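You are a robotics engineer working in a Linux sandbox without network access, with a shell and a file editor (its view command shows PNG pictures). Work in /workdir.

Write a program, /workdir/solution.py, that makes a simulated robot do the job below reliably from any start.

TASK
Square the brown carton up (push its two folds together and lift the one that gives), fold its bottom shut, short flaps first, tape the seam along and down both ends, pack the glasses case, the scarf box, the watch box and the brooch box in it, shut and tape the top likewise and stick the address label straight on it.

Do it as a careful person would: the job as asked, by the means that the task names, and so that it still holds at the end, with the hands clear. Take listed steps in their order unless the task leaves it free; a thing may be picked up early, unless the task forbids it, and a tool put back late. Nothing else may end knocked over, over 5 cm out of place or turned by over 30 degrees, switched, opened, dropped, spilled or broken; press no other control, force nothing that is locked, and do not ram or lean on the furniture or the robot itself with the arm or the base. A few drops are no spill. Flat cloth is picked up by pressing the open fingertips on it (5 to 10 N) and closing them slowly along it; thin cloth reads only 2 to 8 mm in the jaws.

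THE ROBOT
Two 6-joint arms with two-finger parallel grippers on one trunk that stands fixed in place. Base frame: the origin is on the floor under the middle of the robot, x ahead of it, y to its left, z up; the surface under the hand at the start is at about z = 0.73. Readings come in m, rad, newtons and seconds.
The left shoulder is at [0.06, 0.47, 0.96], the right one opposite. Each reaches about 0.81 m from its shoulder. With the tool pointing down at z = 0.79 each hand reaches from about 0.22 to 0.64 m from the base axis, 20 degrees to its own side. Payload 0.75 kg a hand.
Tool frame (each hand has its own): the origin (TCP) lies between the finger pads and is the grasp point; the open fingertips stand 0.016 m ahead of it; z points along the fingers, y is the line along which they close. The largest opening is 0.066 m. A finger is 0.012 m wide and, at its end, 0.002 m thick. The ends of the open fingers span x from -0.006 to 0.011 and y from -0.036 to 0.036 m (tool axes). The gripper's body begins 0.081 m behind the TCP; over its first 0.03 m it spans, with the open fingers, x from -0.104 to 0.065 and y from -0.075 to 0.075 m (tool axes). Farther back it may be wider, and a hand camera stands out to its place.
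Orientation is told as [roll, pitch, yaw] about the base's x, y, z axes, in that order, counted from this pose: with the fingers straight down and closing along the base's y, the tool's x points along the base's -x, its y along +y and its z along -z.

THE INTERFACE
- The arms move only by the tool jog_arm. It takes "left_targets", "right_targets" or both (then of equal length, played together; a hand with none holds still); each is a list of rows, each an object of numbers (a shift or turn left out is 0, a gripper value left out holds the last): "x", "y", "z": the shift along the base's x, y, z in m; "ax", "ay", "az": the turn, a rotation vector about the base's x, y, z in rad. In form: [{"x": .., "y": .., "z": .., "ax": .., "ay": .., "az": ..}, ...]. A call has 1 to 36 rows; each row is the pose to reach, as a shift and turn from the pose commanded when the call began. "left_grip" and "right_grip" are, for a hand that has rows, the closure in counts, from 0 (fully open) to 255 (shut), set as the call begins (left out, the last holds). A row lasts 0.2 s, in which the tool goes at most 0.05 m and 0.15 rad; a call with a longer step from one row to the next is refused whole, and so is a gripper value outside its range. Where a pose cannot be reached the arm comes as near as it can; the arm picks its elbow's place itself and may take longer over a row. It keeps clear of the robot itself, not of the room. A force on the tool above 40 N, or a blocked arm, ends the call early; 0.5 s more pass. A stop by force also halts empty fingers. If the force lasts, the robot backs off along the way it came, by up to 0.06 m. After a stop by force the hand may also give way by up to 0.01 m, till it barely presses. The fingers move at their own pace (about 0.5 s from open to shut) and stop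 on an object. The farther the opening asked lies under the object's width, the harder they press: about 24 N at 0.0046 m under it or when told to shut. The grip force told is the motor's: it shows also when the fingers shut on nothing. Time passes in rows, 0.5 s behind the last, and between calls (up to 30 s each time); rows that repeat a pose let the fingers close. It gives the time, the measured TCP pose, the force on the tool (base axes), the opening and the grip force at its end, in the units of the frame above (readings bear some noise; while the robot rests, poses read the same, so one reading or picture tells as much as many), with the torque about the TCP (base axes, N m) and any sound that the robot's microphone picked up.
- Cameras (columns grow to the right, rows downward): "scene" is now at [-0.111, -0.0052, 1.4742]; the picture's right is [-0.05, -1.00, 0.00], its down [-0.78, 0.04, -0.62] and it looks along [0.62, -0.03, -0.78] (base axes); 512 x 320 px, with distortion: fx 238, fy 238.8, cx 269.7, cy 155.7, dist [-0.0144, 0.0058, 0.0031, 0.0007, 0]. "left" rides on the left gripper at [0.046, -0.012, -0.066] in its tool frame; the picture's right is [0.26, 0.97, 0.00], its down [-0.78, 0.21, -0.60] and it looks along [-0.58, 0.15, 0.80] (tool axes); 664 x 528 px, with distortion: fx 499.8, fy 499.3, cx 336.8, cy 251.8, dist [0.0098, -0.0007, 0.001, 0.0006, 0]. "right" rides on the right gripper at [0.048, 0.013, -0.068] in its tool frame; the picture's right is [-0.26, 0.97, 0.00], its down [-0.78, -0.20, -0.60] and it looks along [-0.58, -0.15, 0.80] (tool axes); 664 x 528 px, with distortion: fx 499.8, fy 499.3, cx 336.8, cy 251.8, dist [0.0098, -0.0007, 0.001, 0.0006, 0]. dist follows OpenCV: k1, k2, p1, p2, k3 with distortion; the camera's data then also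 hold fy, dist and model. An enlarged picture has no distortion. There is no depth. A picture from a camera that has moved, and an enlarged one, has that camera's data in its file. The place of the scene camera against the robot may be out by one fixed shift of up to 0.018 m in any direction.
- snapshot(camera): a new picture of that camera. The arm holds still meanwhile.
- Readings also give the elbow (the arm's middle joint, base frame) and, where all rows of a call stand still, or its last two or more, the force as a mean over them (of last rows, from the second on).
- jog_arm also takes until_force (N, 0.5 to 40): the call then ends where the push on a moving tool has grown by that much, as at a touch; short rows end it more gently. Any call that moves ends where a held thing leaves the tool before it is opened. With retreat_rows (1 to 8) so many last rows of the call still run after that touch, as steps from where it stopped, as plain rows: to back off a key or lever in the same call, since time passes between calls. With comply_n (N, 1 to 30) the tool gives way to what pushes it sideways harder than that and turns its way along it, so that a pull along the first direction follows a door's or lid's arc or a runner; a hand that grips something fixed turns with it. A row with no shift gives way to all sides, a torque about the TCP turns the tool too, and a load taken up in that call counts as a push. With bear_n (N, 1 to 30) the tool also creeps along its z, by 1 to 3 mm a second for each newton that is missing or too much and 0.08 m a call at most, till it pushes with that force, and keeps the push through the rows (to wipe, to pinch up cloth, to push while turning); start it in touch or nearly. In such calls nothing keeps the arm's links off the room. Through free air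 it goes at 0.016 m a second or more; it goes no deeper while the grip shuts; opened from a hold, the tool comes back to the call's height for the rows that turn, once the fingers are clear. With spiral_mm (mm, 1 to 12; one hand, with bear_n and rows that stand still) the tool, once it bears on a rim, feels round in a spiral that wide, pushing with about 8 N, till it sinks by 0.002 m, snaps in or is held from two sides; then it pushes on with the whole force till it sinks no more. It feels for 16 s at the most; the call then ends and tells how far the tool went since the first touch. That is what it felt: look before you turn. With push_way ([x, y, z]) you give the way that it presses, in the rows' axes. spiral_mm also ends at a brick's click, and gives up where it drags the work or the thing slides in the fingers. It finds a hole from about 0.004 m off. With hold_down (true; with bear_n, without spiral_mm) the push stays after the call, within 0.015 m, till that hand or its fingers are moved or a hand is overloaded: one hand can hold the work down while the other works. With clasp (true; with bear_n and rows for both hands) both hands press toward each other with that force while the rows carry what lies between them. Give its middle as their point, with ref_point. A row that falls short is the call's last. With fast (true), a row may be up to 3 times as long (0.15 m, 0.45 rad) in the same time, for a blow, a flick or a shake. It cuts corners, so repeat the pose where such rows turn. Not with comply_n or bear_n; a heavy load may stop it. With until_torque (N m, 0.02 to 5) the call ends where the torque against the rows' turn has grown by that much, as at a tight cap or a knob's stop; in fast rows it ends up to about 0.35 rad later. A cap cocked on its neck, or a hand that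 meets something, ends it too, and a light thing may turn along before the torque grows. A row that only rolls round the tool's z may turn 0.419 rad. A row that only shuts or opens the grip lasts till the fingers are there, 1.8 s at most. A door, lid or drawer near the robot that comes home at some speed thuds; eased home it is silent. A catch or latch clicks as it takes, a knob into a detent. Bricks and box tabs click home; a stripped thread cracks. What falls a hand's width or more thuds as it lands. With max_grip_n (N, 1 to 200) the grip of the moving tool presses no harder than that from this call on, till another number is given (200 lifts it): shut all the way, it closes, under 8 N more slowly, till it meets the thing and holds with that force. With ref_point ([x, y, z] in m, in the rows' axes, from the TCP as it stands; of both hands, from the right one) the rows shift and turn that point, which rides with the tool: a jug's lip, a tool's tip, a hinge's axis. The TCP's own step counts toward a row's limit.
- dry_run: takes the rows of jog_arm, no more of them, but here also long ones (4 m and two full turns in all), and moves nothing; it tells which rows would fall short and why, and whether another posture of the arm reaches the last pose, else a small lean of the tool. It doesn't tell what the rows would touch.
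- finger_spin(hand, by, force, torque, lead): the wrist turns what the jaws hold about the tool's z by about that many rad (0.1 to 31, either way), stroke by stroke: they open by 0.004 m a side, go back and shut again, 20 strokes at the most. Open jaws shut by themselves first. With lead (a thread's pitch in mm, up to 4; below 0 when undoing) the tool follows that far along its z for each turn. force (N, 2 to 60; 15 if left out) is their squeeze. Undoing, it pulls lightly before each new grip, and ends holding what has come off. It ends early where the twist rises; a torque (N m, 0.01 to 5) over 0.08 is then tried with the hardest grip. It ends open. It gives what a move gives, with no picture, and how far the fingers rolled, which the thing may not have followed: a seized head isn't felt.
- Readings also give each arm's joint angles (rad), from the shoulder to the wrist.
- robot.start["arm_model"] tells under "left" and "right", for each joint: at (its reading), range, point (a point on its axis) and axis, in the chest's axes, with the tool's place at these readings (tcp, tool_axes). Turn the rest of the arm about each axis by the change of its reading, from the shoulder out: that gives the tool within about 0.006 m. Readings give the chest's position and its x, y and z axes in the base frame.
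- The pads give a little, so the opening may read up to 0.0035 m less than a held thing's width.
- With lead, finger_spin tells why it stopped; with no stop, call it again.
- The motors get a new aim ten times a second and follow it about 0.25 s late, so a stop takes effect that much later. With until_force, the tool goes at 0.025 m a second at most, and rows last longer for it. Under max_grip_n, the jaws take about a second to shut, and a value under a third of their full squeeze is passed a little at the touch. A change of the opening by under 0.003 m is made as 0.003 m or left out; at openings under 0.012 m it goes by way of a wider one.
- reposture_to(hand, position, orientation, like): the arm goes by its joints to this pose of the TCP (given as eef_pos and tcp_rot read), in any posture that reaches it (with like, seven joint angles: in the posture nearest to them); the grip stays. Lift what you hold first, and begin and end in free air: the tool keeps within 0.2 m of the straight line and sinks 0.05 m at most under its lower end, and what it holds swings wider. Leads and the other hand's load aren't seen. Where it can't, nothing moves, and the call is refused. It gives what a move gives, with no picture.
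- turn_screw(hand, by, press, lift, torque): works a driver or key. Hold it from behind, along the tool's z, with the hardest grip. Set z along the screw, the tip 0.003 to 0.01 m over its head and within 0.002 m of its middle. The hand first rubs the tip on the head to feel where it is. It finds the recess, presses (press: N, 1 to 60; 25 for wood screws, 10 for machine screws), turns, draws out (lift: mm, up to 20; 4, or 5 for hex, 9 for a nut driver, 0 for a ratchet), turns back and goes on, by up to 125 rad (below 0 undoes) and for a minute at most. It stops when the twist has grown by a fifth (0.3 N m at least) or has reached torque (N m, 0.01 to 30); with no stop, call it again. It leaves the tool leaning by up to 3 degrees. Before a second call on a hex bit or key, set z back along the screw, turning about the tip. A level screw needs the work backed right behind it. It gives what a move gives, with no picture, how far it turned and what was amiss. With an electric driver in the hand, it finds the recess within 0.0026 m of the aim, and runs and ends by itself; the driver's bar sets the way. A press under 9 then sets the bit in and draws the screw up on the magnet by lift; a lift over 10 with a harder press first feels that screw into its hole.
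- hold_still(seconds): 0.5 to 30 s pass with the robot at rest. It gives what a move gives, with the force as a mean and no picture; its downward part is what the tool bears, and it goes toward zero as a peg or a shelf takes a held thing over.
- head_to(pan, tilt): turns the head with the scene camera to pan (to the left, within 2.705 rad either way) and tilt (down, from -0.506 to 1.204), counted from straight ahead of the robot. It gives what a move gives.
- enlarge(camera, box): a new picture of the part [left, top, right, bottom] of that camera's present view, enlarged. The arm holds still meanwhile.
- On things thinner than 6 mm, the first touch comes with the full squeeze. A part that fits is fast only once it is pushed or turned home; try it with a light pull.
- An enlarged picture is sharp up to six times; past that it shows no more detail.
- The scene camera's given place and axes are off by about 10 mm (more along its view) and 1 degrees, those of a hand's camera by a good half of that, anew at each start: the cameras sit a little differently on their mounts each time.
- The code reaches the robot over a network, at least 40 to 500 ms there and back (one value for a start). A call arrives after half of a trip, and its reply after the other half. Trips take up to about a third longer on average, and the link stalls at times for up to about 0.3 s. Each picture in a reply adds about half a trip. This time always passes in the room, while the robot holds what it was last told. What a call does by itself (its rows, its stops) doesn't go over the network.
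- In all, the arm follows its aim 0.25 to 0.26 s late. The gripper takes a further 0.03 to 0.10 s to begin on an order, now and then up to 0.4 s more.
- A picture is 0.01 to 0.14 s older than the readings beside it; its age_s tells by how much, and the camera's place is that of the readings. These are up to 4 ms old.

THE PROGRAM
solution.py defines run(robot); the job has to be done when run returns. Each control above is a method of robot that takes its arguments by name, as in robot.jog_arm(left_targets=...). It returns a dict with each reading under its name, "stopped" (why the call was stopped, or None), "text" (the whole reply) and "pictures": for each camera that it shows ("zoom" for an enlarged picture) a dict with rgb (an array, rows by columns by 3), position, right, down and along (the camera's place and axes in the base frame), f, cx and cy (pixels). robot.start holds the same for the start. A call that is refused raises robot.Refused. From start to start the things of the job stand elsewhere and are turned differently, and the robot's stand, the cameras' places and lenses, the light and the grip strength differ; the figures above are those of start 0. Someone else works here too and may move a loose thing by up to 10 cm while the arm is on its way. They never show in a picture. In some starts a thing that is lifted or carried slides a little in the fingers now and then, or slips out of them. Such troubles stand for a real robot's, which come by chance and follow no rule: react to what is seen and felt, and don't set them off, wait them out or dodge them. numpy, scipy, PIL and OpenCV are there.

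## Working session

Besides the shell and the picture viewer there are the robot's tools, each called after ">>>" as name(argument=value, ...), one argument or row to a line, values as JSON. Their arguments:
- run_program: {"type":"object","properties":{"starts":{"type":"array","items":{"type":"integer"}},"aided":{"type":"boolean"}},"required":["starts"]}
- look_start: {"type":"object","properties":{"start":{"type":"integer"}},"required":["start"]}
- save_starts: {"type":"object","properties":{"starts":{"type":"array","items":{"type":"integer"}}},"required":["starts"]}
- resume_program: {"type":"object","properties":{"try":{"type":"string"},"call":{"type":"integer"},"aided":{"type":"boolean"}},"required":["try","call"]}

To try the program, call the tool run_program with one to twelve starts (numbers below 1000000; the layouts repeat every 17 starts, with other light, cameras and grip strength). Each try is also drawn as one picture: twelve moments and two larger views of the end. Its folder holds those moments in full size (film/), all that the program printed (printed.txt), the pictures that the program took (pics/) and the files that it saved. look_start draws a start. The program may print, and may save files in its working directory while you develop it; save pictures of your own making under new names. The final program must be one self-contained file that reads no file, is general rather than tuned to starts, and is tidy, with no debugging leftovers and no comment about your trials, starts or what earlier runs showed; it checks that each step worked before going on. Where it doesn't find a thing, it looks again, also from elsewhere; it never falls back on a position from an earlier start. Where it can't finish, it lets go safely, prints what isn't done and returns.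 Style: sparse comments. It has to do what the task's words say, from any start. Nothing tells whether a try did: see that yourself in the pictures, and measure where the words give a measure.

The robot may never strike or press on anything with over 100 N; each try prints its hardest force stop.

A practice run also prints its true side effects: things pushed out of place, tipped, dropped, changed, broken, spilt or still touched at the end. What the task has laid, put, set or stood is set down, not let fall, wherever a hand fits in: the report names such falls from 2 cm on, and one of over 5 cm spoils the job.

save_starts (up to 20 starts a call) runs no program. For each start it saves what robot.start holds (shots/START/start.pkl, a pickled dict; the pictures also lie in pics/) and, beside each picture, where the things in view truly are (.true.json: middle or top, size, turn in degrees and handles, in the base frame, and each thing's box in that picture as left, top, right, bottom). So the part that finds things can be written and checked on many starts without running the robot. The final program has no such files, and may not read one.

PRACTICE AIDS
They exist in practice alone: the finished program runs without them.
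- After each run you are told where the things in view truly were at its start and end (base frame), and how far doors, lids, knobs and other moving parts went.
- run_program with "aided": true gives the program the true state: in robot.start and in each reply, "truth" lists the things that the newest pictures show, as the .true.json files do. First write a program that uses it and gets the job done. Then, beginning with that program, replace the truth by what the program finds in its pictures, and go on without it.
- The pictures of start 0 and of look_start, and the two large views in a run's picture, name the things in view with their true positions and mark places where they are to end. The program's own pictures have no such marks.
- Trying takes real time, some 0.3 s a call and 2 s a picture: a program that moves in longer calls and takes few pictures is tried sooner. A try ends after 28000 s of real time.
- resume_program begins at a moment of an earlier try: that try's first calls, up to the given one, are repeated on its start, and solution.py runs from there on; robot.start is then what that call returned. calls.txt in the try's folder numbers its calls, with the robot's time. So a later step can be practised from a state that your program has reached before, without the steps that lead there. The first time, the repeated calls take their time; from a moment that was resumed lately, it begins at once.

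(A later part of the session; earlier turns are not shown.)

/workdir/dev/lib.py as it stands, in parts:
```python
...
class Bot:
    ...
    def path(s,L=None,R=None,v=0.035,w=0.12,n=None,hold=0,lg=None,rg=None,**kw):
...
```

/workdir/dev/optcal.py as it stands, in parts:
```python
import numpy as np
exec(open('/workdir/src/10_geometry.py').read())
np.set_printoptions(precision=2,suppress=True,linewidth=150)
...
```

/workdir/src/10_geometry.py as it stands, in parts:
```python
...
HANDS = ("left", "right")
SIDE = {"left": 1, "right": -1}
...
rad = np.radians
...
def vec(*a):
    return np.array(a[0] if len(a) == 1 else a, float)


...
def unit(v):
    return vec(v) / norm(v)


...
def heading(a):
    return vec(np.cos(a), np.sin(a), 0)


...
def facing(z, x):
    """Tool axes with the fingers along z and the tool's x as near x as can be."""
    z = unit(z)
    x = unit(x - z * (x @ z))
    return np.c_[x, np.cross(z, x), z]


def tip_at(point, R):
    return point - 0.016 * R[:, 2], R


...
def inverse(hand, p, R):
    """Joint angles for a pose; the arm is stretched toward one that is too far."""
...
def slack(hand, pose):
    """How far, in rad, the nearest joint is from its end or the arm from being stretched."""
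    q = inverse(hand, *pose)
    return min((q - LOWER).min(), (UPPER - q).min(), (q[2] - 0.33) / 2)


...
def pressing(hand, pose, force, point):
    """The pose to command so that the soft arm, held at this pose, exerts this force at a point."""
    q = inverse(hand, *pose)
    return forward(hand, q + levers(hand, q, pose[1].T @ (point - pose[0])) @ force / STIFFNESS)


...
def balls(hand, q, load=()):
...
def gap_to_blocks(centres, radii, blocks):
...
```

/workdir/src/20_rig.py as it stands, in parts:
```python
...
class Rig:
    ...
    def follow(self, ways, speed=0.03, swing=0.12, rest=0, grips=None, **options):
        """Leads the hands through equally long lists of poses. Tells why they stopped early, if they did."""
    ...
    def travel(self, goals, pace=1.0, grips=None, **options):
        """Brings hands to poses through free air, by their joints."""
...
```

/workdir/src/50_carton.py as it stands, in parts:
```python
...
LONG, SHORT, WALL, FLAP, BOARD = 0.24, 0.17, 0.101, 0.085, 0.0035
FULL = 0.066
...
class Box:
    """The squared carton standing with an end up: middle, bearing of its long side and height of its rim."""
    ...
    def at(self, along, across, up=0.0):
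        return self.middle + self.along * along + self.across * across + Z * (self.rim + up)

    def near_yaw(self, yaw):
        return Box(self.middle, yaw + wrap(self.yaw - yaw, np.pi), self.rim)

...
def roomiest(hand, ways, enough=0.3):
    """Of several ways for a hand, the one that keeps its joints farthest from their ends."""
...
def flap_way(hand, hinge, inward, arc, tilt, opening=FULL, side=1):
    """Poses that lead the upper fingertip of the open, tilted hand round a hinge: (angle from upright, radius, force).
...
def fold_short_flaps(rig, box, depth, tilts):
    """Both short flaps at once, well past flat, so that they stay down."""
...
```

```bash
cd /workdir && cat src/30_calibration.py src/50_carton.py
```

```text
# Calibration: joint offsets and camera mounts from what all three cameras see of the table

SURVEY = {"left": vec((0.11, -0.28, 2.42, 1.01, 1.16, -0.3), (1.33, 0.92, 0.89, -1.2, 1.72, -1.37),
                      (1.33, -0.1, 2.16, -1.02, 1.24, -0.49), (1.03, 0.3, 1.93, -1.6, 0.4, -0.43),
                      (0.45, 0.44, 1.44, 0.97, 0.75, 2.37), (1.12, 0.69, 0.96, 0.1, 1.03, 1.13)),
          "right": vec((0.27, 0.72, 1.27, 1.14, 1.66, 0.23), (0.22, -0.51, 2.61, 1.64, 0.7, 0.59),
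                       (-0.1, 0.04, 1.79, 0.41, 1.62, -0.64), (0.82, 0.27, 1.62, -0.2, 0.86, -1.31),
                       (1.17, 0.93, 0.92, -1.23, 1.67, -1.93), (1.38, 0.33, 1.81, -1.51, 0.72, -2.12))}


def survey(rig):
    rig.now = rig.robot.head_to(pan=-0.15, tilt=0.87)
    rig.park(*HANDS)
    views = [rig.zoom(vec(0.48, y, TABLE), 3.3) for y in (0.12, -0.33)]
    for hand in HANDS:
        for q in SURVEY[hand]:
            rig.go(hand, forward(hand, q), grip=0.066)
            views.append(rig.look(hand))
        rig.park(hand)
    return views


def landmarks(view):
    """Spots of a picture, found in its view from above: their rays in camera axes, places and descriptors."""
    grid = plane(vec(0.8, 0.45, 0.745), -X * 0.001, -Y * 0.001, 600, 1100)
    grey = view.sample(grid, cv2.cvtColor(view.rgb, cv2.COLOR_RGB2GRAY))
    usable = view.sees(grid, 6) & (np.linalg.norm(grid - view.place, axis=-1) < view.focal[0] * 0.0016)
    grey = np.clip(grey * (150 / max(np.median(grey[usable]), 20)), 0, 255).astype(np.uint8)
    usable = cv2.erode(usable.astype(np.uint8), np.ones((11, 11), np.uint8))
    sift = cv2.SIFT_create(900, contrastThreshold=0.008)
    spots = {k.pt: k for k in sift.detect(grey, usable) if k.size < 22}
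    for k in spots.values():
        k.angle = 0
    spots, looks = sift.compute(grey, list(spots.values()))
    if not spots:
        return np.zeros((0, 3)), np.zeros((0, 3)), np.zeros((0, 128))
    uv = vec([k.pt for k in spots]) - 0.25
    places = grid[0, 0] - 0.001 * (uv[:, 1:] * X + uv[:, :1] * Y)
    rays = (places - view.place) @ view.axes
    return rays / np.linalg.norm(rays, axis=1)[:, None], places, np.sqrt(looks / looks.sum(1)[:, None])


def match_views(views):
    """Pairs of rays that may show the same spot, as view numbers and rays."""
    found = [landmarks(v) for v in views]
    pairs = []
    for i, (rays_a, places_a, looks_a) in enumerate(found):
        for j, (rays_b, places_b, looks_b) in enumerate(found[:i]):
            if min(len(rays_a), len(rays_b)) < 3 or views[i].name == views[j].name == "scene":
                continue
            d = np.sqrt(np.maximum(2 - 2 * looks_a @ looks_b.T, 0))
            d[np.linalg.norm(places_a[:, None, :2] - places_b[:, :2], axis=-1) > 0.09] = 0.7
            best, two = d.argmin(1), np.partition(d, 1, axis=1)
            for a in np.flatnonzero((two[:, 0] < 0.75 * two[:, 1]) & (two[:, 0] < 0.42) & (d.argmin(0)[best] == np.arange(len(best)))):
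                pairs.append(((i, a), (j, best[a])))
    return found, pairs


def calibrate(rig, views):
    """Fits the offsets. Gives the number of spots that agree."""
    found, pairs = match_views(views)
    spread = np.r_[[0.015, 0.012, 0.012, 0.04, 0.03, 0.06] * 2, ([0.005] * 3 + [0.01] * 3) * 2, [0.015] * 3, [0.02] * 3]

    def unpack(x):
        x = (x * spread).reshape(5, 6)
        return dict(zip(HANDS, x[:2])), dict(zip(HANDS + ("scene",), x[2:]))

    def misses(x, track, view, ray):
        offset, askew = unpack(x)
        cameras = [rig.camera(v.name, v.given, offset.get(v.name), askew[v.name]) for v in views]
        origin = vec([c[0] for c in cameras])[view]
        way = np.einsum("nij,nj->ni", vec([c[1] for c in cameras])[view], ray)
        across = np.eye(3) - way[:, :, None] * way[:, None]
        lhs, rhs = np.tile(np.diag([0, 0, 1e-4]), (track.max() + 1, 1, 1)), np.tile(1e-4 * 0.75 * Z, (track.max() + 1, 1))
        np.add.at(lhs, track, across)
        np.add.at(rhs, track, np.einsum("nij,nj->ni", across, origin))
        points = np.linalg.solve(lhs, rhs[..., None])[track, :, 0]
        return np.einsum("nij,nj->ni", across, points - origin), points[:, 2]

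    def listed(tracks):
        rows = [(t, i, found[i][0][a]) for t, spots in enumerate(tracks) for i, a in spots]
        return [np.array(column) for column in zip(*rows)]

    def agreeing(tracks, x, limit, band):
        data = listed(tracks)
        miss, height = misses(x, *data)
        bad = set(data[0][(np.linalg.norm(miss, axis=1) > limit) | (abs(height - 0.775) > band)])
        return [t for k, t in enumerate(tracks) if k not in bad]

    def fit(tracks, x, scale):
        data = listed(tracks)

        def residuals(x):
            miss = misses(x, *data)[0] / scale
            size = (miss ** 2).sum(1, keepdims=True) + 1e-12
            return np.r_[(miss * np.sqrt(np.log1p(size) / size)).ravel() * 0.5, x]
        return least_squares(residuals, x, diff_step=None, max_nfev=12).x

    x = np.zeros(len(spread))
    for limit, band, scale in ((0.02, 0.12, 0.004), (0.006, 0.08, 0.0015), (0.002, 0.07, 0.0007)):
        kept = agreeing(pairs, x, limit, band) if pairs else []
        if len(kept) < 60:
            return 0
        x = fit(kept, x, scale)
    group = {}
    for a, b in agreeing(pairs, x, 0.001, 0.065):
        joined = group.get(a, {a}) | group.get(b, {b})
        group.update(dict.fromkeys(joined, joined))
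    tracks = agreeing([sorted(t) for t in {frozenset(t) for t in group.values()}], x, 0.003, 0.065)
    rig.offset, rig.askew = unpack(fit(tracks, x, 0.0006))
    for h in HANDS:
        rig.aim[h] = rig.pose(h)
    for view in views + [rig.overview]:
        view.place, view.axes = rig.camera(view.name, view.given)
    return len(tracks)


# Handling the carton

LONG, SHORT, WALL, FLAP, BOARD = 0.24, 0.17, 0.101, 0.085, 0.0035
FULL = 0.066
HOLD = -0.05


class Box:
    """The squared carton standing with an end up: middle, bearing of its long side and height of its rim."""

    def __init__(self, middle, yaw, rim):
        self.middle, self.yaw, self.rim = vec(middle[0], middle[1], 0), yaw, rim
        self.along, self.across = heading(yaw), heading(yaw + np.pi / 2)

    def at(self, along, across, up=0.0):
        return self.middle + self.along * along + self.across * across + Z * (self.rim + up)

    def near_yaw(self, yaw):
        return Box(self.middle, yaw + wrap(self.yaw - yaw, np.pi), self.rim)

    def block(self, up=FLAP + 0.005, splay=0.0):
        return block(self.middle, self.yaw, LONG / 2 + 0.005, SHORT / 2 + 0.005 + splay, self.rim + up)

    def splayed(self):
        return {"box": self.block(), "flaps": self.block(0.07, 0.06)}


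def roomiest(hand, ways, enough=0.3):
    """Of several ways for a hand, the one that keeps its joints farthest from their ends."""
    def worth(way):
        q = vec([inverse(hand, *pose) for pose in way])
        jump = abs(np.diff(q, axis=0)).max() if len(q) > 1 else 0
        return min(min(slack(hand, pose) for pose in way), enough) - (jump > 2) - 0.02 * abs(q[:, 5]).max() * (enough > 0.2)
    return max(ways, key=worth)


def square_up(rig, middle, left):
    """Pushes the folds of the flat carton together and bends it past square, so that it springs back to square."""
    middle = vec(middle[0], middle[1], TABLE)
    fold, hinge = middle + left * LONG / 2, middle - left * LONG / 2 + Z * BOARD

    def pusher(angle, lean, push=0.0, press=0.0, clear=0.0, above=0.0):
        a = rad(angle)
        corner = hinge + SHORT * (Z * np.sin(a) - left * np.cos(a)) + Z * (BOARD + above) - left * clear
        R = facing(-Z * np.cos(rad(lean)) - left * np.sin(rad(lean)), left)
        return pressing("right", (corner - R @ vec(0.0095, 0, 0.005), R), unit(fold - corner) * push - Z * press, corner)

    def stopper(push=0.0, press=0.0, clear=0.0, above=0.0, tilt=28):
        point = fold + left * (0.002 + clear) + Z * (0.001 + above)
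        R = facing(-left * np.sin(rad(tilt)) - Z * np.cos(rad(tilt)), np.cross(Z, left))
        return pressing("left", tip_at(point, R), -left * push - Z * press, point)

    rig.blocks["clutter"][5] = 0.80
    rig.travel({"left": stopper(clear=0.014, above=0.1), "right": pusher(2, -7, clear=0.014, above=0.1)},
               grips={"left": 0, "right": 0.035})
    rig.follow({"left": [stopper(clear=0.014, above=0.02)], "right": [pusher(2, -7, clear=0.014, above=0.02)]})
    rig.settle(*HANDS)
    rig.follow({"left": [stopper(clear=0.014), stopper(0, 7), stopper(10, 7)],
                "right": [pusher(2, -7, clear=0.014), pusher(2, -7), pusher(2, -7, 11)]}, speed=0.008, rest=1)
    steps = ((7, -7, 11), (12, -7, 10), (20, -7, 8), (30, -3, 6))
    rig.follow({"left": [stopper(s[2], 7) for s in steps], "right": [pusher(*s) for s in steps]}, speed=0.008)
    rig.note(f"raised")
    if now(rig, "left wall") < 10: raise Failed("flat")
    rig.follow({"left": [stopper(3, 6), stopper(2, 3), stopper(1, 0, -0.002, 0.012, 34), stopper(1, 0, 0.001, 0.022, 40)],
                "right": [pusher(45, 6, 5), pusher(60, 14, 5), pusher(75, 22, 5), pusher(88, 28, 4.5)]}, speed=0.012)
    rig.line("right", pusher(90, 29, 2, 4))
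    rig.line("left", stopper(0, 0, 0.03, 0.04, 40), stopper(0, 0, 0.1, 0.14, 40), stopper(0, 0, 0.2, 0.2))
    rig.line("right", *[pusher(a, 25 + (a - 72) / 4, 2, 4) for a in (100, 110, 120, 128, 135)], speed=0.015, rest=2)
    rig.note("overbent")
    rig.robot.hold_still(seconds=15)
    rig.line("right", *[pusher(a, 25 + (a - 72) / 4, above=0.016 * min(1, (135 - a) / 25)) for a in (125, 110, 95, 85)],
             pusher(82, 20, above=0.07), speed=0.02)


def clasp(rig, middle, axis, half, offset, target, target_axis, angle, lift):
    """Takes the carton between the fingertips by two opposite walls, turns it about their axis and sets it down.

    The shut left hand is the pivot and the open right hand does the turning."""
    def hands(centre, n, gap, roll, push=0.0):
        M = turn(n * roll)
        R = facing(n, M @ (Z if abs(angle) > 2 else -Z))
        way = unit(heading(rad(-75)) - n)
        axes = {"left": facing(way * np.cos(tilt) - Z * np.sin(tilt), -Z), "right": turn(R[:, 1] * -tilt * R[2, 0]) @ R}
        out = {}
        for hand, R in axes.items():
            point, inward = centre + SIDE[hand] * n * (half + gap) + M @ offset, -SIDE[hand] * n
            corner = R @ vec(0.0025, 0, 0) + inward * 0.0075 * abs(inward @ R[:, 0])
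            out[hand] = pressing(hand, tip_at(point - corner, R), inward * push, point)
        return out

    def lead(steps, **options):
        return rig.follow({h: [s[h] for s in steps] for h in HANDS}, **options)

    tilt, push = rad(14), 6
    rig.travel(hands(middle + Z * 0.04, axis, 0.035, 0), grips={"left": 0, "right": 0.06})
    lead([hands(middle, axis, 0.015, 0)], speed=0.02)
    rig.settle(*HANDS)
    lead([hands(middle, axis, 0, 0, push)], speed=0.008, rest=1)
    rig.note("clasped")
    top = vec(target[0], target[1], lift)
    steps = [hands(middle + Z * 0.03, axis, 0, 0, push)]
    for t in np.linspace(0, 1, 1 + int(abs(angle) / rad(10)))[1:]:
        s = min(1, 0.3 + 0.7 * abs(angle) * t / rad(30))
        steps.append(hands(middle + (top - middle) * s, unit(axis + (target_axis - axis) * min(1, 2 * t)), 0, angle * t, push))
    lead(steps, speed=0.02, swing=0.1, rest=1)
    rig.note("turned")
    lead([hands(target, target_axis, 0, angle, push)], speed=0.012, rest=1)
    rig.note("down")
    lead([hands(target, target_axis, 0.012, angle)], speed=0.01)
    lead([hands(target + Z * 0.04, target_axis, 0.05, angle)])


def flap_way(hand, hinge, inward, arc, tilt, opening=FULL, side=1):
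    """Poses that lead the upper fingertip of the open, tilted hand round a hinge: (angle from upright, radius, force).

    The finger is on the flap's outside for side 1 and on its inside for side -1."""
    ways = []
    for sign in (1, -1):
        R = facing(inward * np.sin(rad(tilt)) - Z * np.cos(rad(tilt)), sign * np.cross(Z, inward))
        finger = R @ vec(0.003, (opening / 2 + 0.001) * np.sign(R[:, 1] @ inward), 0.016)
        way = []
        for angle, radius, force in arc:
            out, onward = Z * np.cos(rad(angle)) + inward * np.sin(rad(angle)), inward * np.cos(rad(angle)) - Z * np.sin(rad(angle))
            point = hinge + out * radius - onward * BOARD * (side > 0)
            way.append(pressing(hand, (point - finger, R), onward * force * side, point))
        ways.append(way)
    return roomiest(hand, ways)


def splay_long_flaps(rig, box):
    """Bends both long flaps outward, so that the hand fits between them. Their edges need not slide on the fingers."""
    box, ways = box.near_yaw(0), {}
    for hand, tilt in (("left", 35), ("right", 25)):
        tips = [FLAP * heading(-rad(a)) - 0.018 * heading(-rad(max(a, tilt + 5))) for a in (-12, 0, 15, 30, 45, 60, 72, 82)]
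        arc = [(np.degrees(bearing(t)), norm(t), 1.5 * (i > 1)) for i, t in enumerate(tips)]
        ways[hand] = flap_way(hand, box.at(0, SIDE[hand] * SHORT / 2), -SIDE[hand] * box.across, arc, tilt, 0.045, -1)
    rig.travel({h: (w[0][0] - w[0][1][:, 2] * 0.05, w[0][1]) for h, w in ways.items()}, grips=dict.fromkeys(HANDS, 0.045))
    rig.settle(*HANDS)
    rig.follow(ways, speed=0.012, rest=2)
    rig.note("splayed")
    rig.robot.hold_still(seconds=8)
    rig.follow({h: [w[-2], w[-3], (w[-3][0] + Z * 0.07, w[-3][1])] for h, w in ways.items()}, speed=0.015)


def fold_short_flaps(rig, box, depth, tilts):
    """Both short flaps at once, well past flat, so that they stay down."""
    box = box.near_yaw(rad(130))
    arc = [(-35, 0.06, 0), (-15, 0.05, 0)] + [(a, 0.045, 2) for a in range(0, depth - 4, 15)] + [(depth, 0.045, 5)]
    ways = {h: flap_way(h, box.at(SIDE[h] * LONG / 2, 0, -0.004), -SIDE[h] * box.along, arc, t) for h, t in zip(HANDS, tilts)}
    rig.travel({h: w[0] for h, w in ways.items()}, grips=dict.fromkeys(HANDS, FULL))
    rig.follow({h: w[1:2] for h, w in ways.items()})
    rig.settle(*HANDS)
    rig.follow({h: w[2:] for h, w in ways.items()}, speed=0.01, rest=2)
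    rig.note("bent")
    rig.robot.hold_still(seconds=10)
    rig.follow({h: [(w[-1][0] + Z * 0.05, w[-1][1]), (w[0][0] + Z * 0.03, w[0][1])] for h, w in ways.items()}, speed=0.02)


def slide(rig, box, target, flap):
    """Pinches an upright flap, given by the way from the middle to it, and slides the carton to the target."""
    angle = wrap(target.yaw - box.yaw)
    stages = [Box(box.middle + (target.middle - box.middle) * t, box.yaw + angle * t, box.rim) for t in np.linspace(0, 1, 10)]
    along, across = flap
    way = roomiest("right", [[(b.at(along * (LONG + BOARD) / 2, across * (SHORT + BOARD) / 2, FLAP - 0.022),
                               facing(-Z, sign * (b.across if along else b.along))) for b in stages] for sign in (1, -1)])
    rig.go("right", (way[0][0] + Z * 0.06, way[0][1]), grip=0.05)
    rig.line("right", way[0], speed=0.02)
    rig.settle("right")
    rig.grip("right", 0, max_grip_n=200)
    rig.note("pinched")
    rig.line("right", *[(p + Z * 0.003, R) for p, R in way], speed=0.012, swing=0.08)
    rig.settle("right")
    rig.note("swung")
    rig.grip("right", 0.04)
    rig.shift("right", Z * 0.06)


def on_seam(box, along, across=0.0, up=0.0, force=0 * Z):
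    """The open left hand with its fingertips astride the seam."""
    way = unit(box.along - box.across)
    R = facing(way * np.sin(rad(42)) - Z * np.cos(rad(42)), -way)
    point = box.at(along, across, BOARD + 0.004 + up)
    return pressing("left", tip_at(point, R), force, point)


def fold_long_flaps(rig, box, splay, along=-0.025):
    """Each hand folds a flap; the left one ends up holding both."""
    R = facing(box.across * np.sin(rad(35)) - Z * np.cos(rad(35)), box.across)

    def right(inward, up, push=1.5, press=0.0):
        point = box.at(along, inward - SHORT / 2 - 0.008, up + 0.003)
        return pressing("right", tip_at(point, R), box.across * push - Z * press, point)

    def left(inward, up, push=2.0, press=0.0):
        return on_seam(box, along, SHORT / 2 + 0.031 - inward, up - BOARD, -box.across * push - Z * press)

    def wedge(up):
        return tip_at(box.at(0, 0.005, up), facing(box.across * np.sin(rad(22)) - Z * np.cos(rad(22)), -box.across))

    start = [(0, 0.062), (0.02, 0.062), (0.04, 0.056), (0.055, 0.046)]
    rig.travel({"left": left(-0.03 - splay, 0.06, 0), "right": wedge(0.1)}, grips=dict.fromkeys(HANDS, FULL))
    rig.line("right", wedge(0.04), speed=0.02)
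    rig.settle(*HANDS)
    rig.line("right", wedge(-0.028), speed=0.01, rest=1)
    rig.note("wedged")
    rig.line("left", *[left(*s) for s in start], speed=0.012, rest=1)
    rig.note("left half")
    rig.line("right", wedge(0.0), (wedge(0.11)[0] - box.across * 0.04, wedge(0)[1]), speed=0.02)
    rig.note("wedge out")
    rig.go("right", right(-0.03 - splay, 0.06, 0))
    box = find_box(rig, box)
    rig.line("right", *[right(*s) for s in start], speed=0.012)
    rig.note("half")
    rig.follow({"left": [left(0.06, 0.03, 1, 1), left(0.062, 0.018, 0, 2), left(0.064, 0.016, 0, 2)],
                "right": [right(0.056, 0.028, 1, 2), right(0.048, 0.012, 0, 3), right(0.044, BOARD, 0, 5)]}, speed=0.012)
    rig.note("folded")
    box = find_box(rig, box)
    rig.line("left", on_seam(box, HOLD + 0.02, 0.02, 0.008, -box.across), on_seam(box, HOLD, 0, 0.006, -box.across), speed=0.01, rest=1)
    rig.note("over")
    rig.line("left", on_seam(box, HOLD, force=-Z * 9), speed=0.01, rest=1)
    rig.note("astride")
    rig.line("right", (rig.aim["right"][0] + Z * 0.04, R), right(-0.03, 0.08, 0))
    rig.note("held")
    return box
```

```bash
cd /workdir && cat src/60_tape.py src/70_pack.py dev/env.py dev/step.py solution.py dev/t5.py dev/t4.py dev/last.sh
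```

```text
# Taping. The gun's axes: u from handle to roller, v toward the roll, w along the roller; its origin is in the roller.

ROLLER = 0.0125
GUN_GRIP = vec(-0.193, 0.034, -0.009)
GUN_DROOP = rad(45)
GUN_BALLS = vec((0, 0, 0, 0.03), (-0.05, 0.02, 0, 0.03), (-0.108, 0.06, 0, 0.06), (-0.2, 0.034, 0, 0.022), (-0.28, 0.034, 0, 0.022))


def hold_gun(rig, origin, axes):
    rig.gun = origin, axes
    rig.load["right"] = [np.c_[origin + GUN_BALLS[:, :3] @ axes.T, GUN_BALLS[:, 3]]]
    rig.weight["right"] = 3.0, origin + axes @ vec(-0.12, 0.05, 0)


def gun_grasp(origin, yaw):
    """The hand on the lying gun's handle, and lifted off it."""
    point = origin + rz(yaw) @ GUN_GRIP
    return roomiest("right", [[(point + Z * up, rz(yaw + rad(skew) + np.pi) @ DOWN) for up in (0, 0.15)] for skew in (0, -4, 4, -8, 8)], 0.12)


def fetch_gun(rig, origin, yaw):
    """The gun's nose sinks as it is lifted, until the handle rests against the gripper's body."""
    (p, R), above = gun_grasp(origin, yaw)
    rig.go("right", (p + Z * 0.08, R), grip=0.055)
    rig.line("right", (p + Z * 0.015, R), speed=0.02)
    rig.settle("right")
    rig.line("right", (p, R), speed=0.01)
    rig.grip("right", 0, max_grip_n=200)
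    axes = ry(-GUN_DROOP) @ DOWN @ rz(np.pi)
    hold_gun(rig, axes.T @ -GUN_GRIP, axes.T)
    rig.line("right", above, speed=0.02)


def rolling(rig, box, along, up, pitch, twist=0.0, ahead=0.0, press=0.0):
    """The roller's axis across the seam and the gun's nose down by pitch, when its load twists it in the jaws."""
    u = box.along * np.cos(rad(pitch)) - Z * np.sin(rad(pitch))
    axes, point = np.c_[u, np.cross(-box.across, u), -box.across], box.at(along, 0, up)
    grip, axes = point + axes @ GUN_GRIP, axes @ rz(-rad(twist))
    R = axes @ rig.gun[1].T
    return pressing("right", (grip - axes @ GUN_GRIP - R @ rig.gun[0], R), box.along * ahead - Z * press, point)


def beside_seam(box, along, up=0.0, force=0 * Z):
    """The open left hand with both fingertips on the left flap, out of the gun's way."""
    way = unit(box.along * 0.3 - box.across)
    R = facing(way * np.sin(rad(45)) - Z * np.cos(rad(45)), way)
    point = box.at(along, 0.062, BOARD + 0.004 + up)
    return pressing("left", tip_at(point, R), force, point)


def put_gun_back(rig, origin, yaw):
    """Sets the sunken nose down first and lays the handle down round it."""
    (p, R), above = gun_grasp(origin, yaw)
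    nose = origin + rz(yaw) @ vec(0.005, 0, -0.029)
    way = [(nose + turn(heading(yaw + np.pi / 2) * rad(a)) @ (p - nose), R) for a in (45, 35, 25, 15, 7, 0)]
    rig.go("right", (way[0][0] + Z * 0.04, R), pace=0.6)
    rig.line("right", way[0], speed=0.01)
    rig.note("nose")
    rig.weight["right"] = 0.0, np.zeros(3)
    rig.line("right", *way[1:], speed=0.01, rest=1)
    rig.note("laid")
    rig.grip("right", 0.05)
    rig.load["right"] = ()
    rig.line("right", (p + Z * 0.08, R), speed=0.02)


# Packing

SIZES = {"glasses case": (0.145, 0.05, 0.036), "scarf box": (0.125, 0.052, 0.03),
         "watch box": (0.066, 0.054, 0.04), "brooch box": (0.05, 0.05, 0.028)}
SLOTS = {"glasses case": (-0.035, 0.034), "scarf box": (-0.042, -0.034), "watch box": (0.07, -0.034), "brooch box": (0.078, 0.034)}
ITEM_GRIP = 8
FLOOR = TABLE + 2 * BOARD


class Item:
    """A thing to pack, lying with its long side along yaw."""

    def __init__(self, name, middle, yaw):
        self.name, self.middle, self.yaw = name, vec(middle[0], middle[1], TABLE), yaw
        self.length, self.width, self.height = SIZES[name]

    def block(self):
        return block(self.middle, self.yaw, self.length / 2, self.width / 2, TABLE + self.height)

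    def outline(self, grow=0.0):
        u, v = np.meshgrid(np.linspace(-1, 1, 7) * (self.length / 2 + grow), np.linspace(-1, 1, 3) * (self.width / 2 + grow))
        return self.middle + u.reshape(-1, 1) * heading(self.yaw) + v.reshape(-1, 1) * heading(self.yaw + np.pi / 2)

    def grasp(self, turned, tilt, offset=0.0, skew=0.0, roll=0.0):
        """The hand on it, leaning by tilt toward its camera's side. Skew and roll go when the jaws shut."""
        R = rz(self.yaw + turned + skew + np.pi) @ DOWN @ ry(tilt) @ rx(roll)
        pad = self.middle + heading(self.yaw + turned) * offset + Z * (self.height - 0.012)
        return pad - 0.008 * R[:, 2], R

    def holds(self, tilts, loose):
        turns = np.arange(0, 2 * np.pi, np.pi / 2 if self.length == self.width else np.pi)
        misfits = [(0, 0, 0)]
        if loose:
            misfits = [(o, rad(s), rad(r)) for o in ((0, -0.02, 0.02, -0.04, 0.04) if self.length > 0.1 else (0,))
                       for s in (0, -12, 12) for r in (0, -7, 7, -13, 13)]
        return sorted(((t, rad(a), *m) for t in turns for a in tilts for m in misfits),
                      key=lambda h: abs(h[1]) + 15 * abs(h[2]) + 2 * abs(h[3]) + 3 * abs(h[4]))


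def hand_points(opening):
    fingers = [(0.002 + sx * (0.007 + 0.3 * d), sy * (opening / 2 + 0.001 + 0.4 * d), 0.016 - d, 0.001)
               for d in (0, 0.012, 0.025, 0.04) for sx in (-1, 1) for sy in (-1, 1)]
    return np.vstack([fingers, HAND_BALLS[HAND_BALLS[:, 2] < -0.04]])


HAND_POINTS = hand_points(FULL)


def fits(hand, pose, blocks, margin=0.003):
    """Whether the hand can come straight down to this pose."""
    if min(slack(hand, (pose[0] + Z * up, pose[1])) for up in (0, 0.07)) < 0.06:
        return False
    centres, radii = balls(hand, inverse(hand, *pose))
    centres = np.vstack([pose[0] + HAND_POINTS[:, :3] @ pose[1].T, centres[0, len(HAND_BALLS):]])
    return gap_to_blocks(centres, np.r_[HAND_POINTS[:, 3], radii[len(HAND_BALLS):]], blocks) > margin


def packing_hold(item, blocks):
    holds = item.holds((0, 10, 20), False)[::1 if item.length > 0.1 else -1]
    return next((h for h in holds if fits("right", item.grasp(*h), blocks)), None)


def relay(item, blocks, later, edge):
    """A hand, its hold and a free place for the item, from where the right hand can pack it among the later blocks."""
    places = [Item(item.name, (x, y), a) for x in np.arange(edge + 0.035, 0.47, 0.02) for y in np.arange(-0.02, 0.17, 0.02)
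              for a in np.arange(0, np.pi, np.pi / 8)]
    places.sort(key=lambda p: norm((p.middle - vec(edge + 0.06, 0.06, TABLE)) * (1, 0.7, 0)))
    standing = [b for b in blocks + later if b[5] > TABLE]
    places = [p for p in places if p.outline()[:, 0].min() > edge - 0.02 and gap_to_blocks(p.outline(), 0.014, standing) > 0]
    good = {}
    for loose in (False, True):
        for hand in HANDS:
            for hold in item.holds((0, 10, -10, 20, -20, 30, -30, -40), loose):
                if not fits(hand, item.grasp(*hold), blocks, 0.003 - 0.004 * loose):
                    continue
                for k, place in enumerate(places):
                    if k not in good:
                        good[k] = packing_hold(place, later) is not None
                    for flip in (0, np.pi) if good[k] else ():
                        if fits(hand, place.grasp(hold[0] + flip, *hold[1:3]), blocks):
                            return hand, hold, Item(item.name, place.middle, place.yaw + flip)
    return None


def corners_in_hand(item, hold):
    p, R = item.grasp(*hold[:3])
    low = item.outline()[[0, 6, 14, 20]]
    return (np.vstack([low, low + Z * item.height]) - p) @ R


def slot_pose(box, item, hold):
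    """The hand leans away from the walls: the long things go to the near end and the small ones to the far end."""
    along, across = SLOTS[item.name]
    small = along > 0
    R = turn(box.along * rad(12) * np.sign(across)) @ rz(box.yaw + np.pi * small) @ DOWN @ ry(max(hold[1], rad(21) * small))
    corners = corners_in_hand(item, hold) @ R.T
    point = box.at(along, across) - corners.mean(0)
    return vec(point[0], point[1], FLOOR + 0.004 - corners[:, 2].min()), R


def take(rig, hand, item, hold):
    p, R = item.grasp(*hold)
    rig.go(hand, (p + Z * 0.07, R), grip=FULL)
    rig.line(hand, (p + Z * 0.03, R), speed=0.02)
    rig.settle(hand, within=0.0015)
    rig.line(hand, (p + Z * 0.01, R), speed=0.01)
    rig.note("touch")
    rig.line(hand, (p, R), speed=0.01)
    rig.grip(hand, 0, rest=8, max_grip_n=ITEM_GRIP)
    rig.note("gripped")
    corners = corners_in_hand(item, hold)
    middles = [corners[[0, 2, 4, 6]].mean(0), corners.mean(0), corners[[1, 3, 5, 7]].mean(0)]
    rig.load[hand] = [np.c_[middles, np.full(3, 0.03)]]
    rig.line(hand, (p + Z * 0.07, R), speed=0.015)
    rig.note("lifted")


def let_go(rig, hand, item):
    rig.grip(hand, min(item.width + 0.009, FULL), rest=3)
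    rig.load[hand] = ()


def put_down(rig, hand, place, hold):
    p, R = place.grasp(*hold[:3])
    rig.go(hand, (p + Z * 0.07, R), pace=0.7)
    rig.line(hand, (p + Z * 0.015, R), speed=0.015)
    rig.settle(hand)
    rig.line(hand, (p + Z * 0.001, R), speed=0.008)
    let_go(rig, hand, place)
    rig.line(hand, (p + Z * 0.07, R), speed=0.02)


def put_in(rig, box, item, hold):
    p, R = slot_pose(box, item, hold)
    middle = box.at(-0.1 * 0 + 0.6 * SLOTS[item.name][0], 0.3 * SLOTS[item.name][1])
    high = vec(p[0], p[1], 0) + middle - box.at(*SLOTS[item.name]) + Z * (box.rim + FLAP + 0.06), R
    rig.go("right", high, pace=0.7)
    rig.settle("right")
    rig.line("right", (high[0] - Z * 0.09, R), (p + Z * 0.05, R), speed=0.015)
    rig.settle("right")
    rig.line("right", (p, R), speed=0.008, rest=1)
    rig.note("in")
    let_go(rig, "right", item)
    rig.note("released")
    rig.line("right", (p + Z * 0.04, R), (high[0] - Z * 0.09, R), high, speed=0.02)


def pack(rig, box, fixed, edge):
    left = set(SIZES)
    while left:
        items = find_items(rig, left)
        rig.blocks.update(box.splayed())

        def blocks(name):
            return list(ROOM.values()) + fixed + list(box.splayed().values()) + [i.block() for n, i in items.items() if n != name]

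        order = sorted(items.values(), key=lambda i: norm(i.middle - vec(edge + 0.04, 0.05, TABLE)))
        item = next((i for i in order if packing_hold(i, blocks(i.name))), None)
        if item:
            hold = packing_hold(item, blocks(item.name))
            print("pack", item.name, np.degrees(hold))
            rig.park("left")
            take(rig, "right", item, hold)
            box = find_box(rig, box)
            put_in(rig, box, item, hold)
            left.discard(item.name)
            rig.park("right")
            continue
        item, plan = next(((i, plan) for i in order if (plan := relay(i, blocks(i.name), blocks(i.name), edge))), (None, None))
        if not plan:
            raise Failed("no way to take the " + " or the ".join(left))
        hand, hold, place = plan
        print("relay", item.name, hand, np.degrees(hold), place.middle, np.degrees(place.yaw))
        take(rig, hand, item, hold)
        put_down(rig, hand, place, hold)
        rig.park(hand)
    return box
"""dev harness: loads src/*.py into this namespace and adds state saving and truth"""
import glob,os,pickle,time,sys
for _f in sorted(glob.glob('/workdir/src/*.py')): exec(compile(open(_f).read(),_f,'exec'))
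np.set_printoptions(precision=3,suppress=True,linewidth=170)
deg=np.degrees
class Spy:
    def __init__(s,robot):
        s._r=robot; s.start=robot.start; s.Refused=robot.Refused; s.n=0; s.truth={}; s.fresh={}; s.last=robot.start; s.log=[]; s._take(robot.start)
    def _take(s,r):
        if 'left_eef_pos' in r: s.last=r
        for t in r.get('truth') or []: s.truth[t['name']]=t
        if r.get('truth') and r.get('pictures'): s.fresh={t['name']:t for t in r['truth']}
    def __getattr__(s,k):
        f=getattr(s._r,k)
        def g(**kw):
            s.n+=1
            try: r=f(**kw)
            except s.Refused as e: print(f'   [{s.n}] REFUSED {k}',str(e)[:200]); raise
            s._take(r)
            extra=[l for l in r['text'].split('\n') if l and not l.startswith(('time','left_','right_','chest','head','left joints','right joints','stops so far','hardest'))]
            if extra and k not in('snapshot','enlarge','head_to'): print(f'   [{s.n}]>>',' | '.join(extra).replace('the force on the tool changed by as much as was asked; the commanded pose now lies on the row\'s line, as far along as the tool got','touch')[:200])
            return r
        return g
def _key(r): return vec(r['time'],*r['left_eef_pos'],*r['right_eef_pos'])
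def mark(rig,name):
    spy=rig.robot; rig.now=spy.hold_still(seconds=0.5)
    d={k:v for k,v in rig.__dict__.items() if k!='robot'}
    pickle.dump((d,spy.n,spy.truth),open('/workdir/state/%s.pkl'%'_'.join(map(str,_key(rig.now))),'wb')); print(f'MARK {name} call {spy.n} t={rig.now["time"]}')
def begin(robot,cls=None):
    spy=Spy(robot); cls=cls or Rig
    if robot.start['time']==0: return cls(spy)
    me=_key(robot.start); c=[]
    for f in glob.glob('/workdir/state/*.pkl'):
        d=abs(vec([float(x) for x in os.path.basename(f)[:-4].split('_')])-me)
        if d[1:].max()<0.006 and d[0]<30: c.append((round(d[1:].max()*1000+d[0],1),-os.path.getmtime(f),f))
    d,spy.n,t=pickle.load(open(min(c)[2],'rb')); spy.truth={**t,**spy.truth}; print('resumed, mismatch',min(c)[0])
    rig=cls.__new__(cls); rig.__dict__.update(d); rig.robot=spy; rig.now=robot.start
    if 'drift' not in d:
        rig.drift={h:np.zeros(6) for h in HANDS}; rig.trim={h:np.zeros(6) for h in HANDS}; rig.weight={h:(0.,np.zeros(3)) for h in HANDS}
    return rig
def say(rig,tag='',hs=HANDS):
    for h in hs:
        p,R=rig.pose(h)
        print(f"[{rig.robot.n}] {tag} {h[0]} p={p} e={((p-rig.aim[h][0])*1000).round()} er={deg(rotvec(R@rig.aim[h][1].T)).round()} F={vec(rig.now[h+'_force']).round()} w={rig.width(h)}".replace(". "," ").replace(".]","]").replace("  "," "))
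def cframe(rig):
    """carton centre and axes (to left wall, to back wall, to top) from the newest truth"""
    T={k.replace('brown carton','').strip():v for k,v in rig.robot.fresh.items() if k.startswith('brown carton')}
    M={'':(0,-.0867,0),'back wall':(0,.0867,0),'left wall':(.1218,0,0),'right wall':(-.1218,0,0)}
    a=[];w=[]
    for k,v in M.items():
        if k in T: a.append(v); w.append(T[k]['centre'])
    for s,m in (('front',(0,-.0867,.051)),('back',(0,.0867,.051)),('left',(.1218,0,.047)),('right',(-.1218,0,.047))):
        for e,g in (('top',1),('bottom',-1)):
            k=f'{s} {e} flap'
            if k in T: a.append((m[0],m[1],m[2]*g)); w.append(T[k]['pivot'])
    if len(a)<3: return np.zeros(3),np.eye(3)
    a=vec(a);w=vec(w); R=Rotation.align_vectors(w-w.mean(0),a-a.mean(0))[0].as_matrix()
    return w.mean(0)-R@a.mean(0),R
def cshow(rig,tag=''):
    c,R=cframe(rig); o=[]; F=rig.robot.fresh
    for n in ('left wall','left bottom','right bottom','front bottom','back bottom','left top','right top','front top','back top'):
        t=F.get('brown carton '+n+('' if 'wall' in n else ' flap'))
        if n=='left wall' and not t: t=F.get('brown carton right wall')
        o.append('%.0f'%t['now'] if t else '?')
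    print(f'{tag}:',f'c={c} long={R[:,0].round(2)} up={R[:,2].round(2)}' if o[0]=='?' or abs(float(o[0])-90)<15 else '',f'wall {o[0]} B',*o[1:5],'T',*o[5:]); return c,R
def _note(rig,tag,times=2.2):
    rig.zoom(vec(0.42,-0.17,0.87),times); cshow(rig,tag)
    if getattr(rig,'verbose',1): say(rig,'')
Rig.note=_note
def true_box(rig):
    rig.zoom(vec(.42,-.18,.85),3.2); c,R=cframe(rig)
    if not c.any():
        F=rig.robot.fresh; t=F['brown carton']; i=vec(.42,-.19,0); f=vec(t['centre']); a=rad(t['yaw'])
        n=heading(a+np.pi/2); return Box(f+n*np.sign(n@(i-f))*.0867,a,f[2]+0.051)
    return Box(c,bearing(R[:,0]),c[2]+0.051)

def now(rig,n):
    t=rig.robot.fresh.get('brown carton '+n) or rig.robot.truth.get('brown carton '+n); return t['now']
def true_gun(rig):
    g=rig.robot.truth['red tape gun']; a=rad(g['yaw']); return vec(g['handles'][0])+rz(a)@vec(0.233,-0.034,0),a
FL=rz(np.pi)
def true_hold(rig):
    g=rig.robot.fresh['red tape gun']; p,M=rig.pose('right'); M=M@FL; c=vec(g['centre']); hd=vec(g['handles'][0])
    d=unit(M.T@(c-hd)); a0=np.arctan2(0.017,0.0934)
    G=ry(np.arctan2(d[2],-d[0]))@DOWN@rz(np.arcsin(d[1])-a0)
    return FL@(M.T@(hd-p)+G@vec(0.233,-0.034,0)),FL@G
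def gshow(rig,box,tag=''):
    if 'red tape gun' not in rig.robot.fresh: print('  gun unseen'); return
    o,G=true_hold(rig); p,R=rig.pose('right'); B=np.c_[box.along,box.across,Z]; r=B.T@(p+R@o-box.at(0,0)); W=B.T@R@G
    print(f'   gun {tag} roller {(r*1000).round()} pitch {deg(np.arctan2(-W[2,0],W[0,0])):.0f} w {W[:,2].round(2)} inhand {(o*1000).round()} {deg(rotvec(FL@G@DOWN)).round(1)}')

def find_box(rig,box): return true_box(rig).near_yaw(box.yaw)

def find_items(rig,names):
    rig.zoom(vec(.42,.12,.75),2.5); T=rig.robot.truth
    return {n:Item(n,T[n]['centre'],rad(T[n]['yaw'])) for n in names}
def true_feeder(rig):
    l=rig.robot.truth['address label']; a=rad(l['yaw']); f=vec(l['centre'])+heading(a+np.pi/2)*0.026
    return [block(f,a,.06,.059,.805),block(l['centre'],a,.038,.057,.806)]
def ishow(rig):
    for n in SIZES:
        t=rig.robot.fresh.get(n)
        if t: print('   ',n[:5],t['centre'],t['yaw'],t['tilt'],end=';')
    print()
from env import *
def run(robot):
    rig=begin(robot); rig.verbose=1
    rig.park('right')
    box=true_box(rig).near_yaw(0)
    slide(rig,box,Box((.40,-.18),rad(-16),box.rim),(-1,0))
    box=find_box(rig,box); print(box.middle,deg(box.yaw)); rig.blocks.update(box.splayed())
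    fold_short_flaps(rig,box,124,(40,18))
    rig.note('shorts')
    mark(rig,'top shorts')
    box=find_box(rig,box); rig.blocks.update(box.splayed())
    box=fold_long_flaps(rig,box,.06)
    mark(rig,'top held')
import sys
sys.path.insert(0,'/workdir/dev')
def run(robot):
    import step, env
    try: step.run(robot)
    except env.Failed as e: print('FAILED',e)
import sys; sys.path.insert(0,'/workdir/dev')
from env import *
box=Box((.403,-.175),rad(-14.5),.833).near_yaw(rad(130))
arc=[(-35,.06,0),(-15,.05,0)]+[(a,.045,2) for a in range(0,120,15)]+[(124,.045,5)]
for t in (40,30,20,10):
    w=flap_way('left',box.at(LONG/2,0,-.004),-box.along,arc,t)
    print(t,'slack',[round(slack('left',p),2) for p in w[::2]])
    for p in (w[0],w[8],w[-1]):
        q=inverse('left',*p); c,r=balls('left',q); k=np.argmin(c[0,:,2]-r+ (c[0,:,0]-r>.17)*1)
        print('    tcp',p[0],'wrist',chain('left',q)[3],'elbow',chain('left',q)[2],'gap platform %.3f'%gap_to_blocks(c,r,[ROOM['platform']])[0])
import sys; sys.path.insert(0,'/workdir/dev')
from env import *
class R_: pass
rig=R_(); axes=ry(-GUN_DROOP)@DOWN@rz(np.pi); rig.gun=(axes.T@-GUN_GRIP,axes.T)
E=LONG/2+BOARD+ROLLER; T=BOARD+ROLLER
K=[(0.16,0.05,90),(E+.025,.03,90),(E+.025,-.05,90),(E,-.05,90,2,-3.5),(E,T+.002,90,2,-1,-1),(E-.025,T,88,2,-1,4),(.03,T,80,2,-1,4),(-.03,T,60,2,-1,4),(-.1,T,35,2,-1,4),(-E-.012,T,30,3),(-E,-.04,30,-1,4,1),(-E,-.04,50,-2,4,1),(-E-.04,-.04,50),(-E-.05,.06,50)]
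load=[np.c_[rig.gun[0]+GUN_BALLS[:,:3]@rig.gun[1].T,GUN_BALLS[:,3]]]
room=[ROOM[k] for k in('platform','right base','mast')]
for rim in (.917,.833):
  print('rim',rim)
  for yaw in (-40,-32,-24,-16,-8,0):
    row=[]
    for x in (.38,.41,.44):
      for y in (-.17,-.21,-.25):
        box=Box((x,y),rad(yaw),rim); P=[rolling(rig,box,*k) for k in K]
        s=[slack('right',p) for p in P]; g=min(gap_to_blocks(*balls('right',inverse('right',*p),load),room)[0] for p in P)
        l=min(slack('left',on_seam(box,HOLD,force=-Z*9)),slack('left',beside_seam(box,0,force=-Z*9)),slack('left',on_seam(box,-.015,.04,.03)))
        row.append(f'{min(s):5.2f}@{np.argmin(s):<2d}{l:5.2f} {g*100:2.0f}')
    print(yaw,'|'.join(row))
#!/bin/bash
# last.sh N cols width [pattern] : montage of the last N pictures of the newest run
r=$(ls -d /workdir/runs/* | tail -1)
python3 /workdir/dev/mont.py - $2 $3 $(ls $r/pics | grep "${4:-zoom}.*png" | sort -n | tail -$1 | sed 's|^|pics/|')
```

```bash
cd /workdir && python3 - <<'E'
import re
s=open('src/50_carton.py').read()
old=s[s.index('def flap_way'):s.index('def splay_long_flaps')]
new='''def flap_way(hand, hinge, inward, arc, fingers, opening=FULL, side=1):
    """Poses that lead the leading fingertip round a hinge: (angle from upright, radius, force).

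    The finger is on the flap's outside for side 1 and on its inside for side -1."""
    ways = []
    for sign in (1, -1):
        R = facing(fingers, sign * np.cross(Z, inward))
        finger = R @ vec(0.003, (opening / 2 + 0.001) * np.sign(R[:, 1] @ inward), 0.016)
        way = []
        for angle, radius, force in arc:
            out, onward = Z * np.cos(rad(angle)) + inward * np.sin(rad(angle)), inward * np.cos(rad(angle)) - Z * np.sin(rad(angle))
            point = hinge + out * radius - onward * BOARD * (side > 0)
            way.append(pressing(hand, (point - finger, R), onward * force * side, point))
        ways.append(way)
    return roomiest(hand, ways)


'''
s=s.replace(old,new)
s=s.replace("-SIDE[hand] * box.across, arc, tilt, 0.045, -1)","-SIDE[hand] * box.across, arc,\n                              slanted(-SIDE[hand] * box.across, tilt), 0.045, -1)")
old=s[s.index('def fold_short_flaps'):s.index('    rig.follow({h: w[1:2] for h, w in ways.items()})')]
new='''def fold_short_flaps(rig, box, depth, fingers, openings):
    """Both short flaps at once, well past flat, so that they stay down."""
    box = box.near_yaw(rad(130))
    arc = [(-45, 0.075, 0), (-22, 0.06, 0)] + [(a, 0.045, 2) for a in range(0, depth - 4, 15)] + [(depth, 0.045, 5)]
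    ways = {h: flap_way(h, box.at(SIDE[h] * LONG / 2, 0, -0.004), -SIDE[h] * box.along, arc, fingers[h], openings[h]) for h in HANDS}
    rig.travel({h: w[0] for h, w in ways.items()}, grips=openings)
'''
s=s.replace(old,new)
open('src/50_carton.py','w').write(s)
s=open('src/10_geometry.py').read()
s=s.replace('''def tip_at(''','''def slanted(way, degrees):
    """Downward, leaning by so many degrees toward a level way."""
    return unit(way) * np.sin(rad(degrees)) - Z * np.cos(rad(degrees))


def tip_at(''')
open('src/10_geometry.py','w').write(s)
E
cat > dev/t5.py <<'E'
import sys; sys.path.insert(0,'/workdir/dev')
from env import *
box=Box((.403,-.175),rad(-14.5),.833).near_yaw(rad(130))
arc=[(-45,.075,0),(-22,.06,0)]+[(a,.045,2) for a in range(0,120,15)]+[(124,.045,5)]
for hd in (-75,-90):
  for t in (45,40,35,30):
    w=flap_way('left',box.at(LONG/2,0,-.004),-box.along,arc,slanted(heading(rad(hd)),t),0)
    print(hd,t,'slack',vec([slack('left',p) for p in w[::2]]),'x',w[0][1][:,0],'gap',vec([gap_to_blocks(*balls('left',inverse('left',*p)),[ROOM['platform']])[0] for p in w[::3]]))
w=flap_way('right',box.at(-LONG/2,0,-.004),box.along,arc,slanted(box.along,18),FULL);print(vec([slack('right',p) for p in w[::2]]))
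w=flap_way('right',box.at(-LONG/2,0,-.004),box.along,arc,slanted(box.along,10),0);print(vec([slack('right',p) for p in w[::2]]))
E
python3 dev/t5.py
```

```text
-75 45 slack [0.125 0.189 0.23  0.242 0.221 0.178] x [ 0.461  0.695 -0.552] gap [0.03  0.075 0.079 0.063]
-75 40 slack [0.278 0.343 0.384 0.388 0.35  0.314] x [ 0.414  0.749 -0.517] gap [0.032 0.079 0.086 0.067]
-75 35 slack [0.433 0.405 0.358 0.323 0.304 0.274] x [ 0.374  0.798 -0.472] gap [0.033 0.083 0.091 0.072]
-75 30 slack [0.438 0.337 0.282 0.24  0.229 0.215] x [ 0.341  0.842 -0.419] gap [0.034 0.087 0.094 0.077]
-90 45 slack [0.262 0.355 0.407 0.388 0.332 0.294] x [ 0.343  0.664 -0.664] gap [0.035 0.088 0.099 0.084]
-90 40 slack [0.374 0.43  0.38  0.342 0.301 0.268] x [ 0.32   0.726 -0.609] gap [0.036 0.091 0.1   0.087]
-90 35 slack [0.477 0.374 0.318 0.276 0.253 0.228] x [ 0.301  0.781 -0.547] gap [0.037 0.093 0.102 0.09 ]
-90 30 slack [0.421 0.306 0.241 0.188 0.172 0.166] x [ 0.286  0.83  -0.479] gap [0.037 0.096 0.104 0.091]
[-0.067 -0.067  0.065  0.199  0.25   0.213]
[-0.067  0.244  0.328  0.391  0.425  0.422]
```

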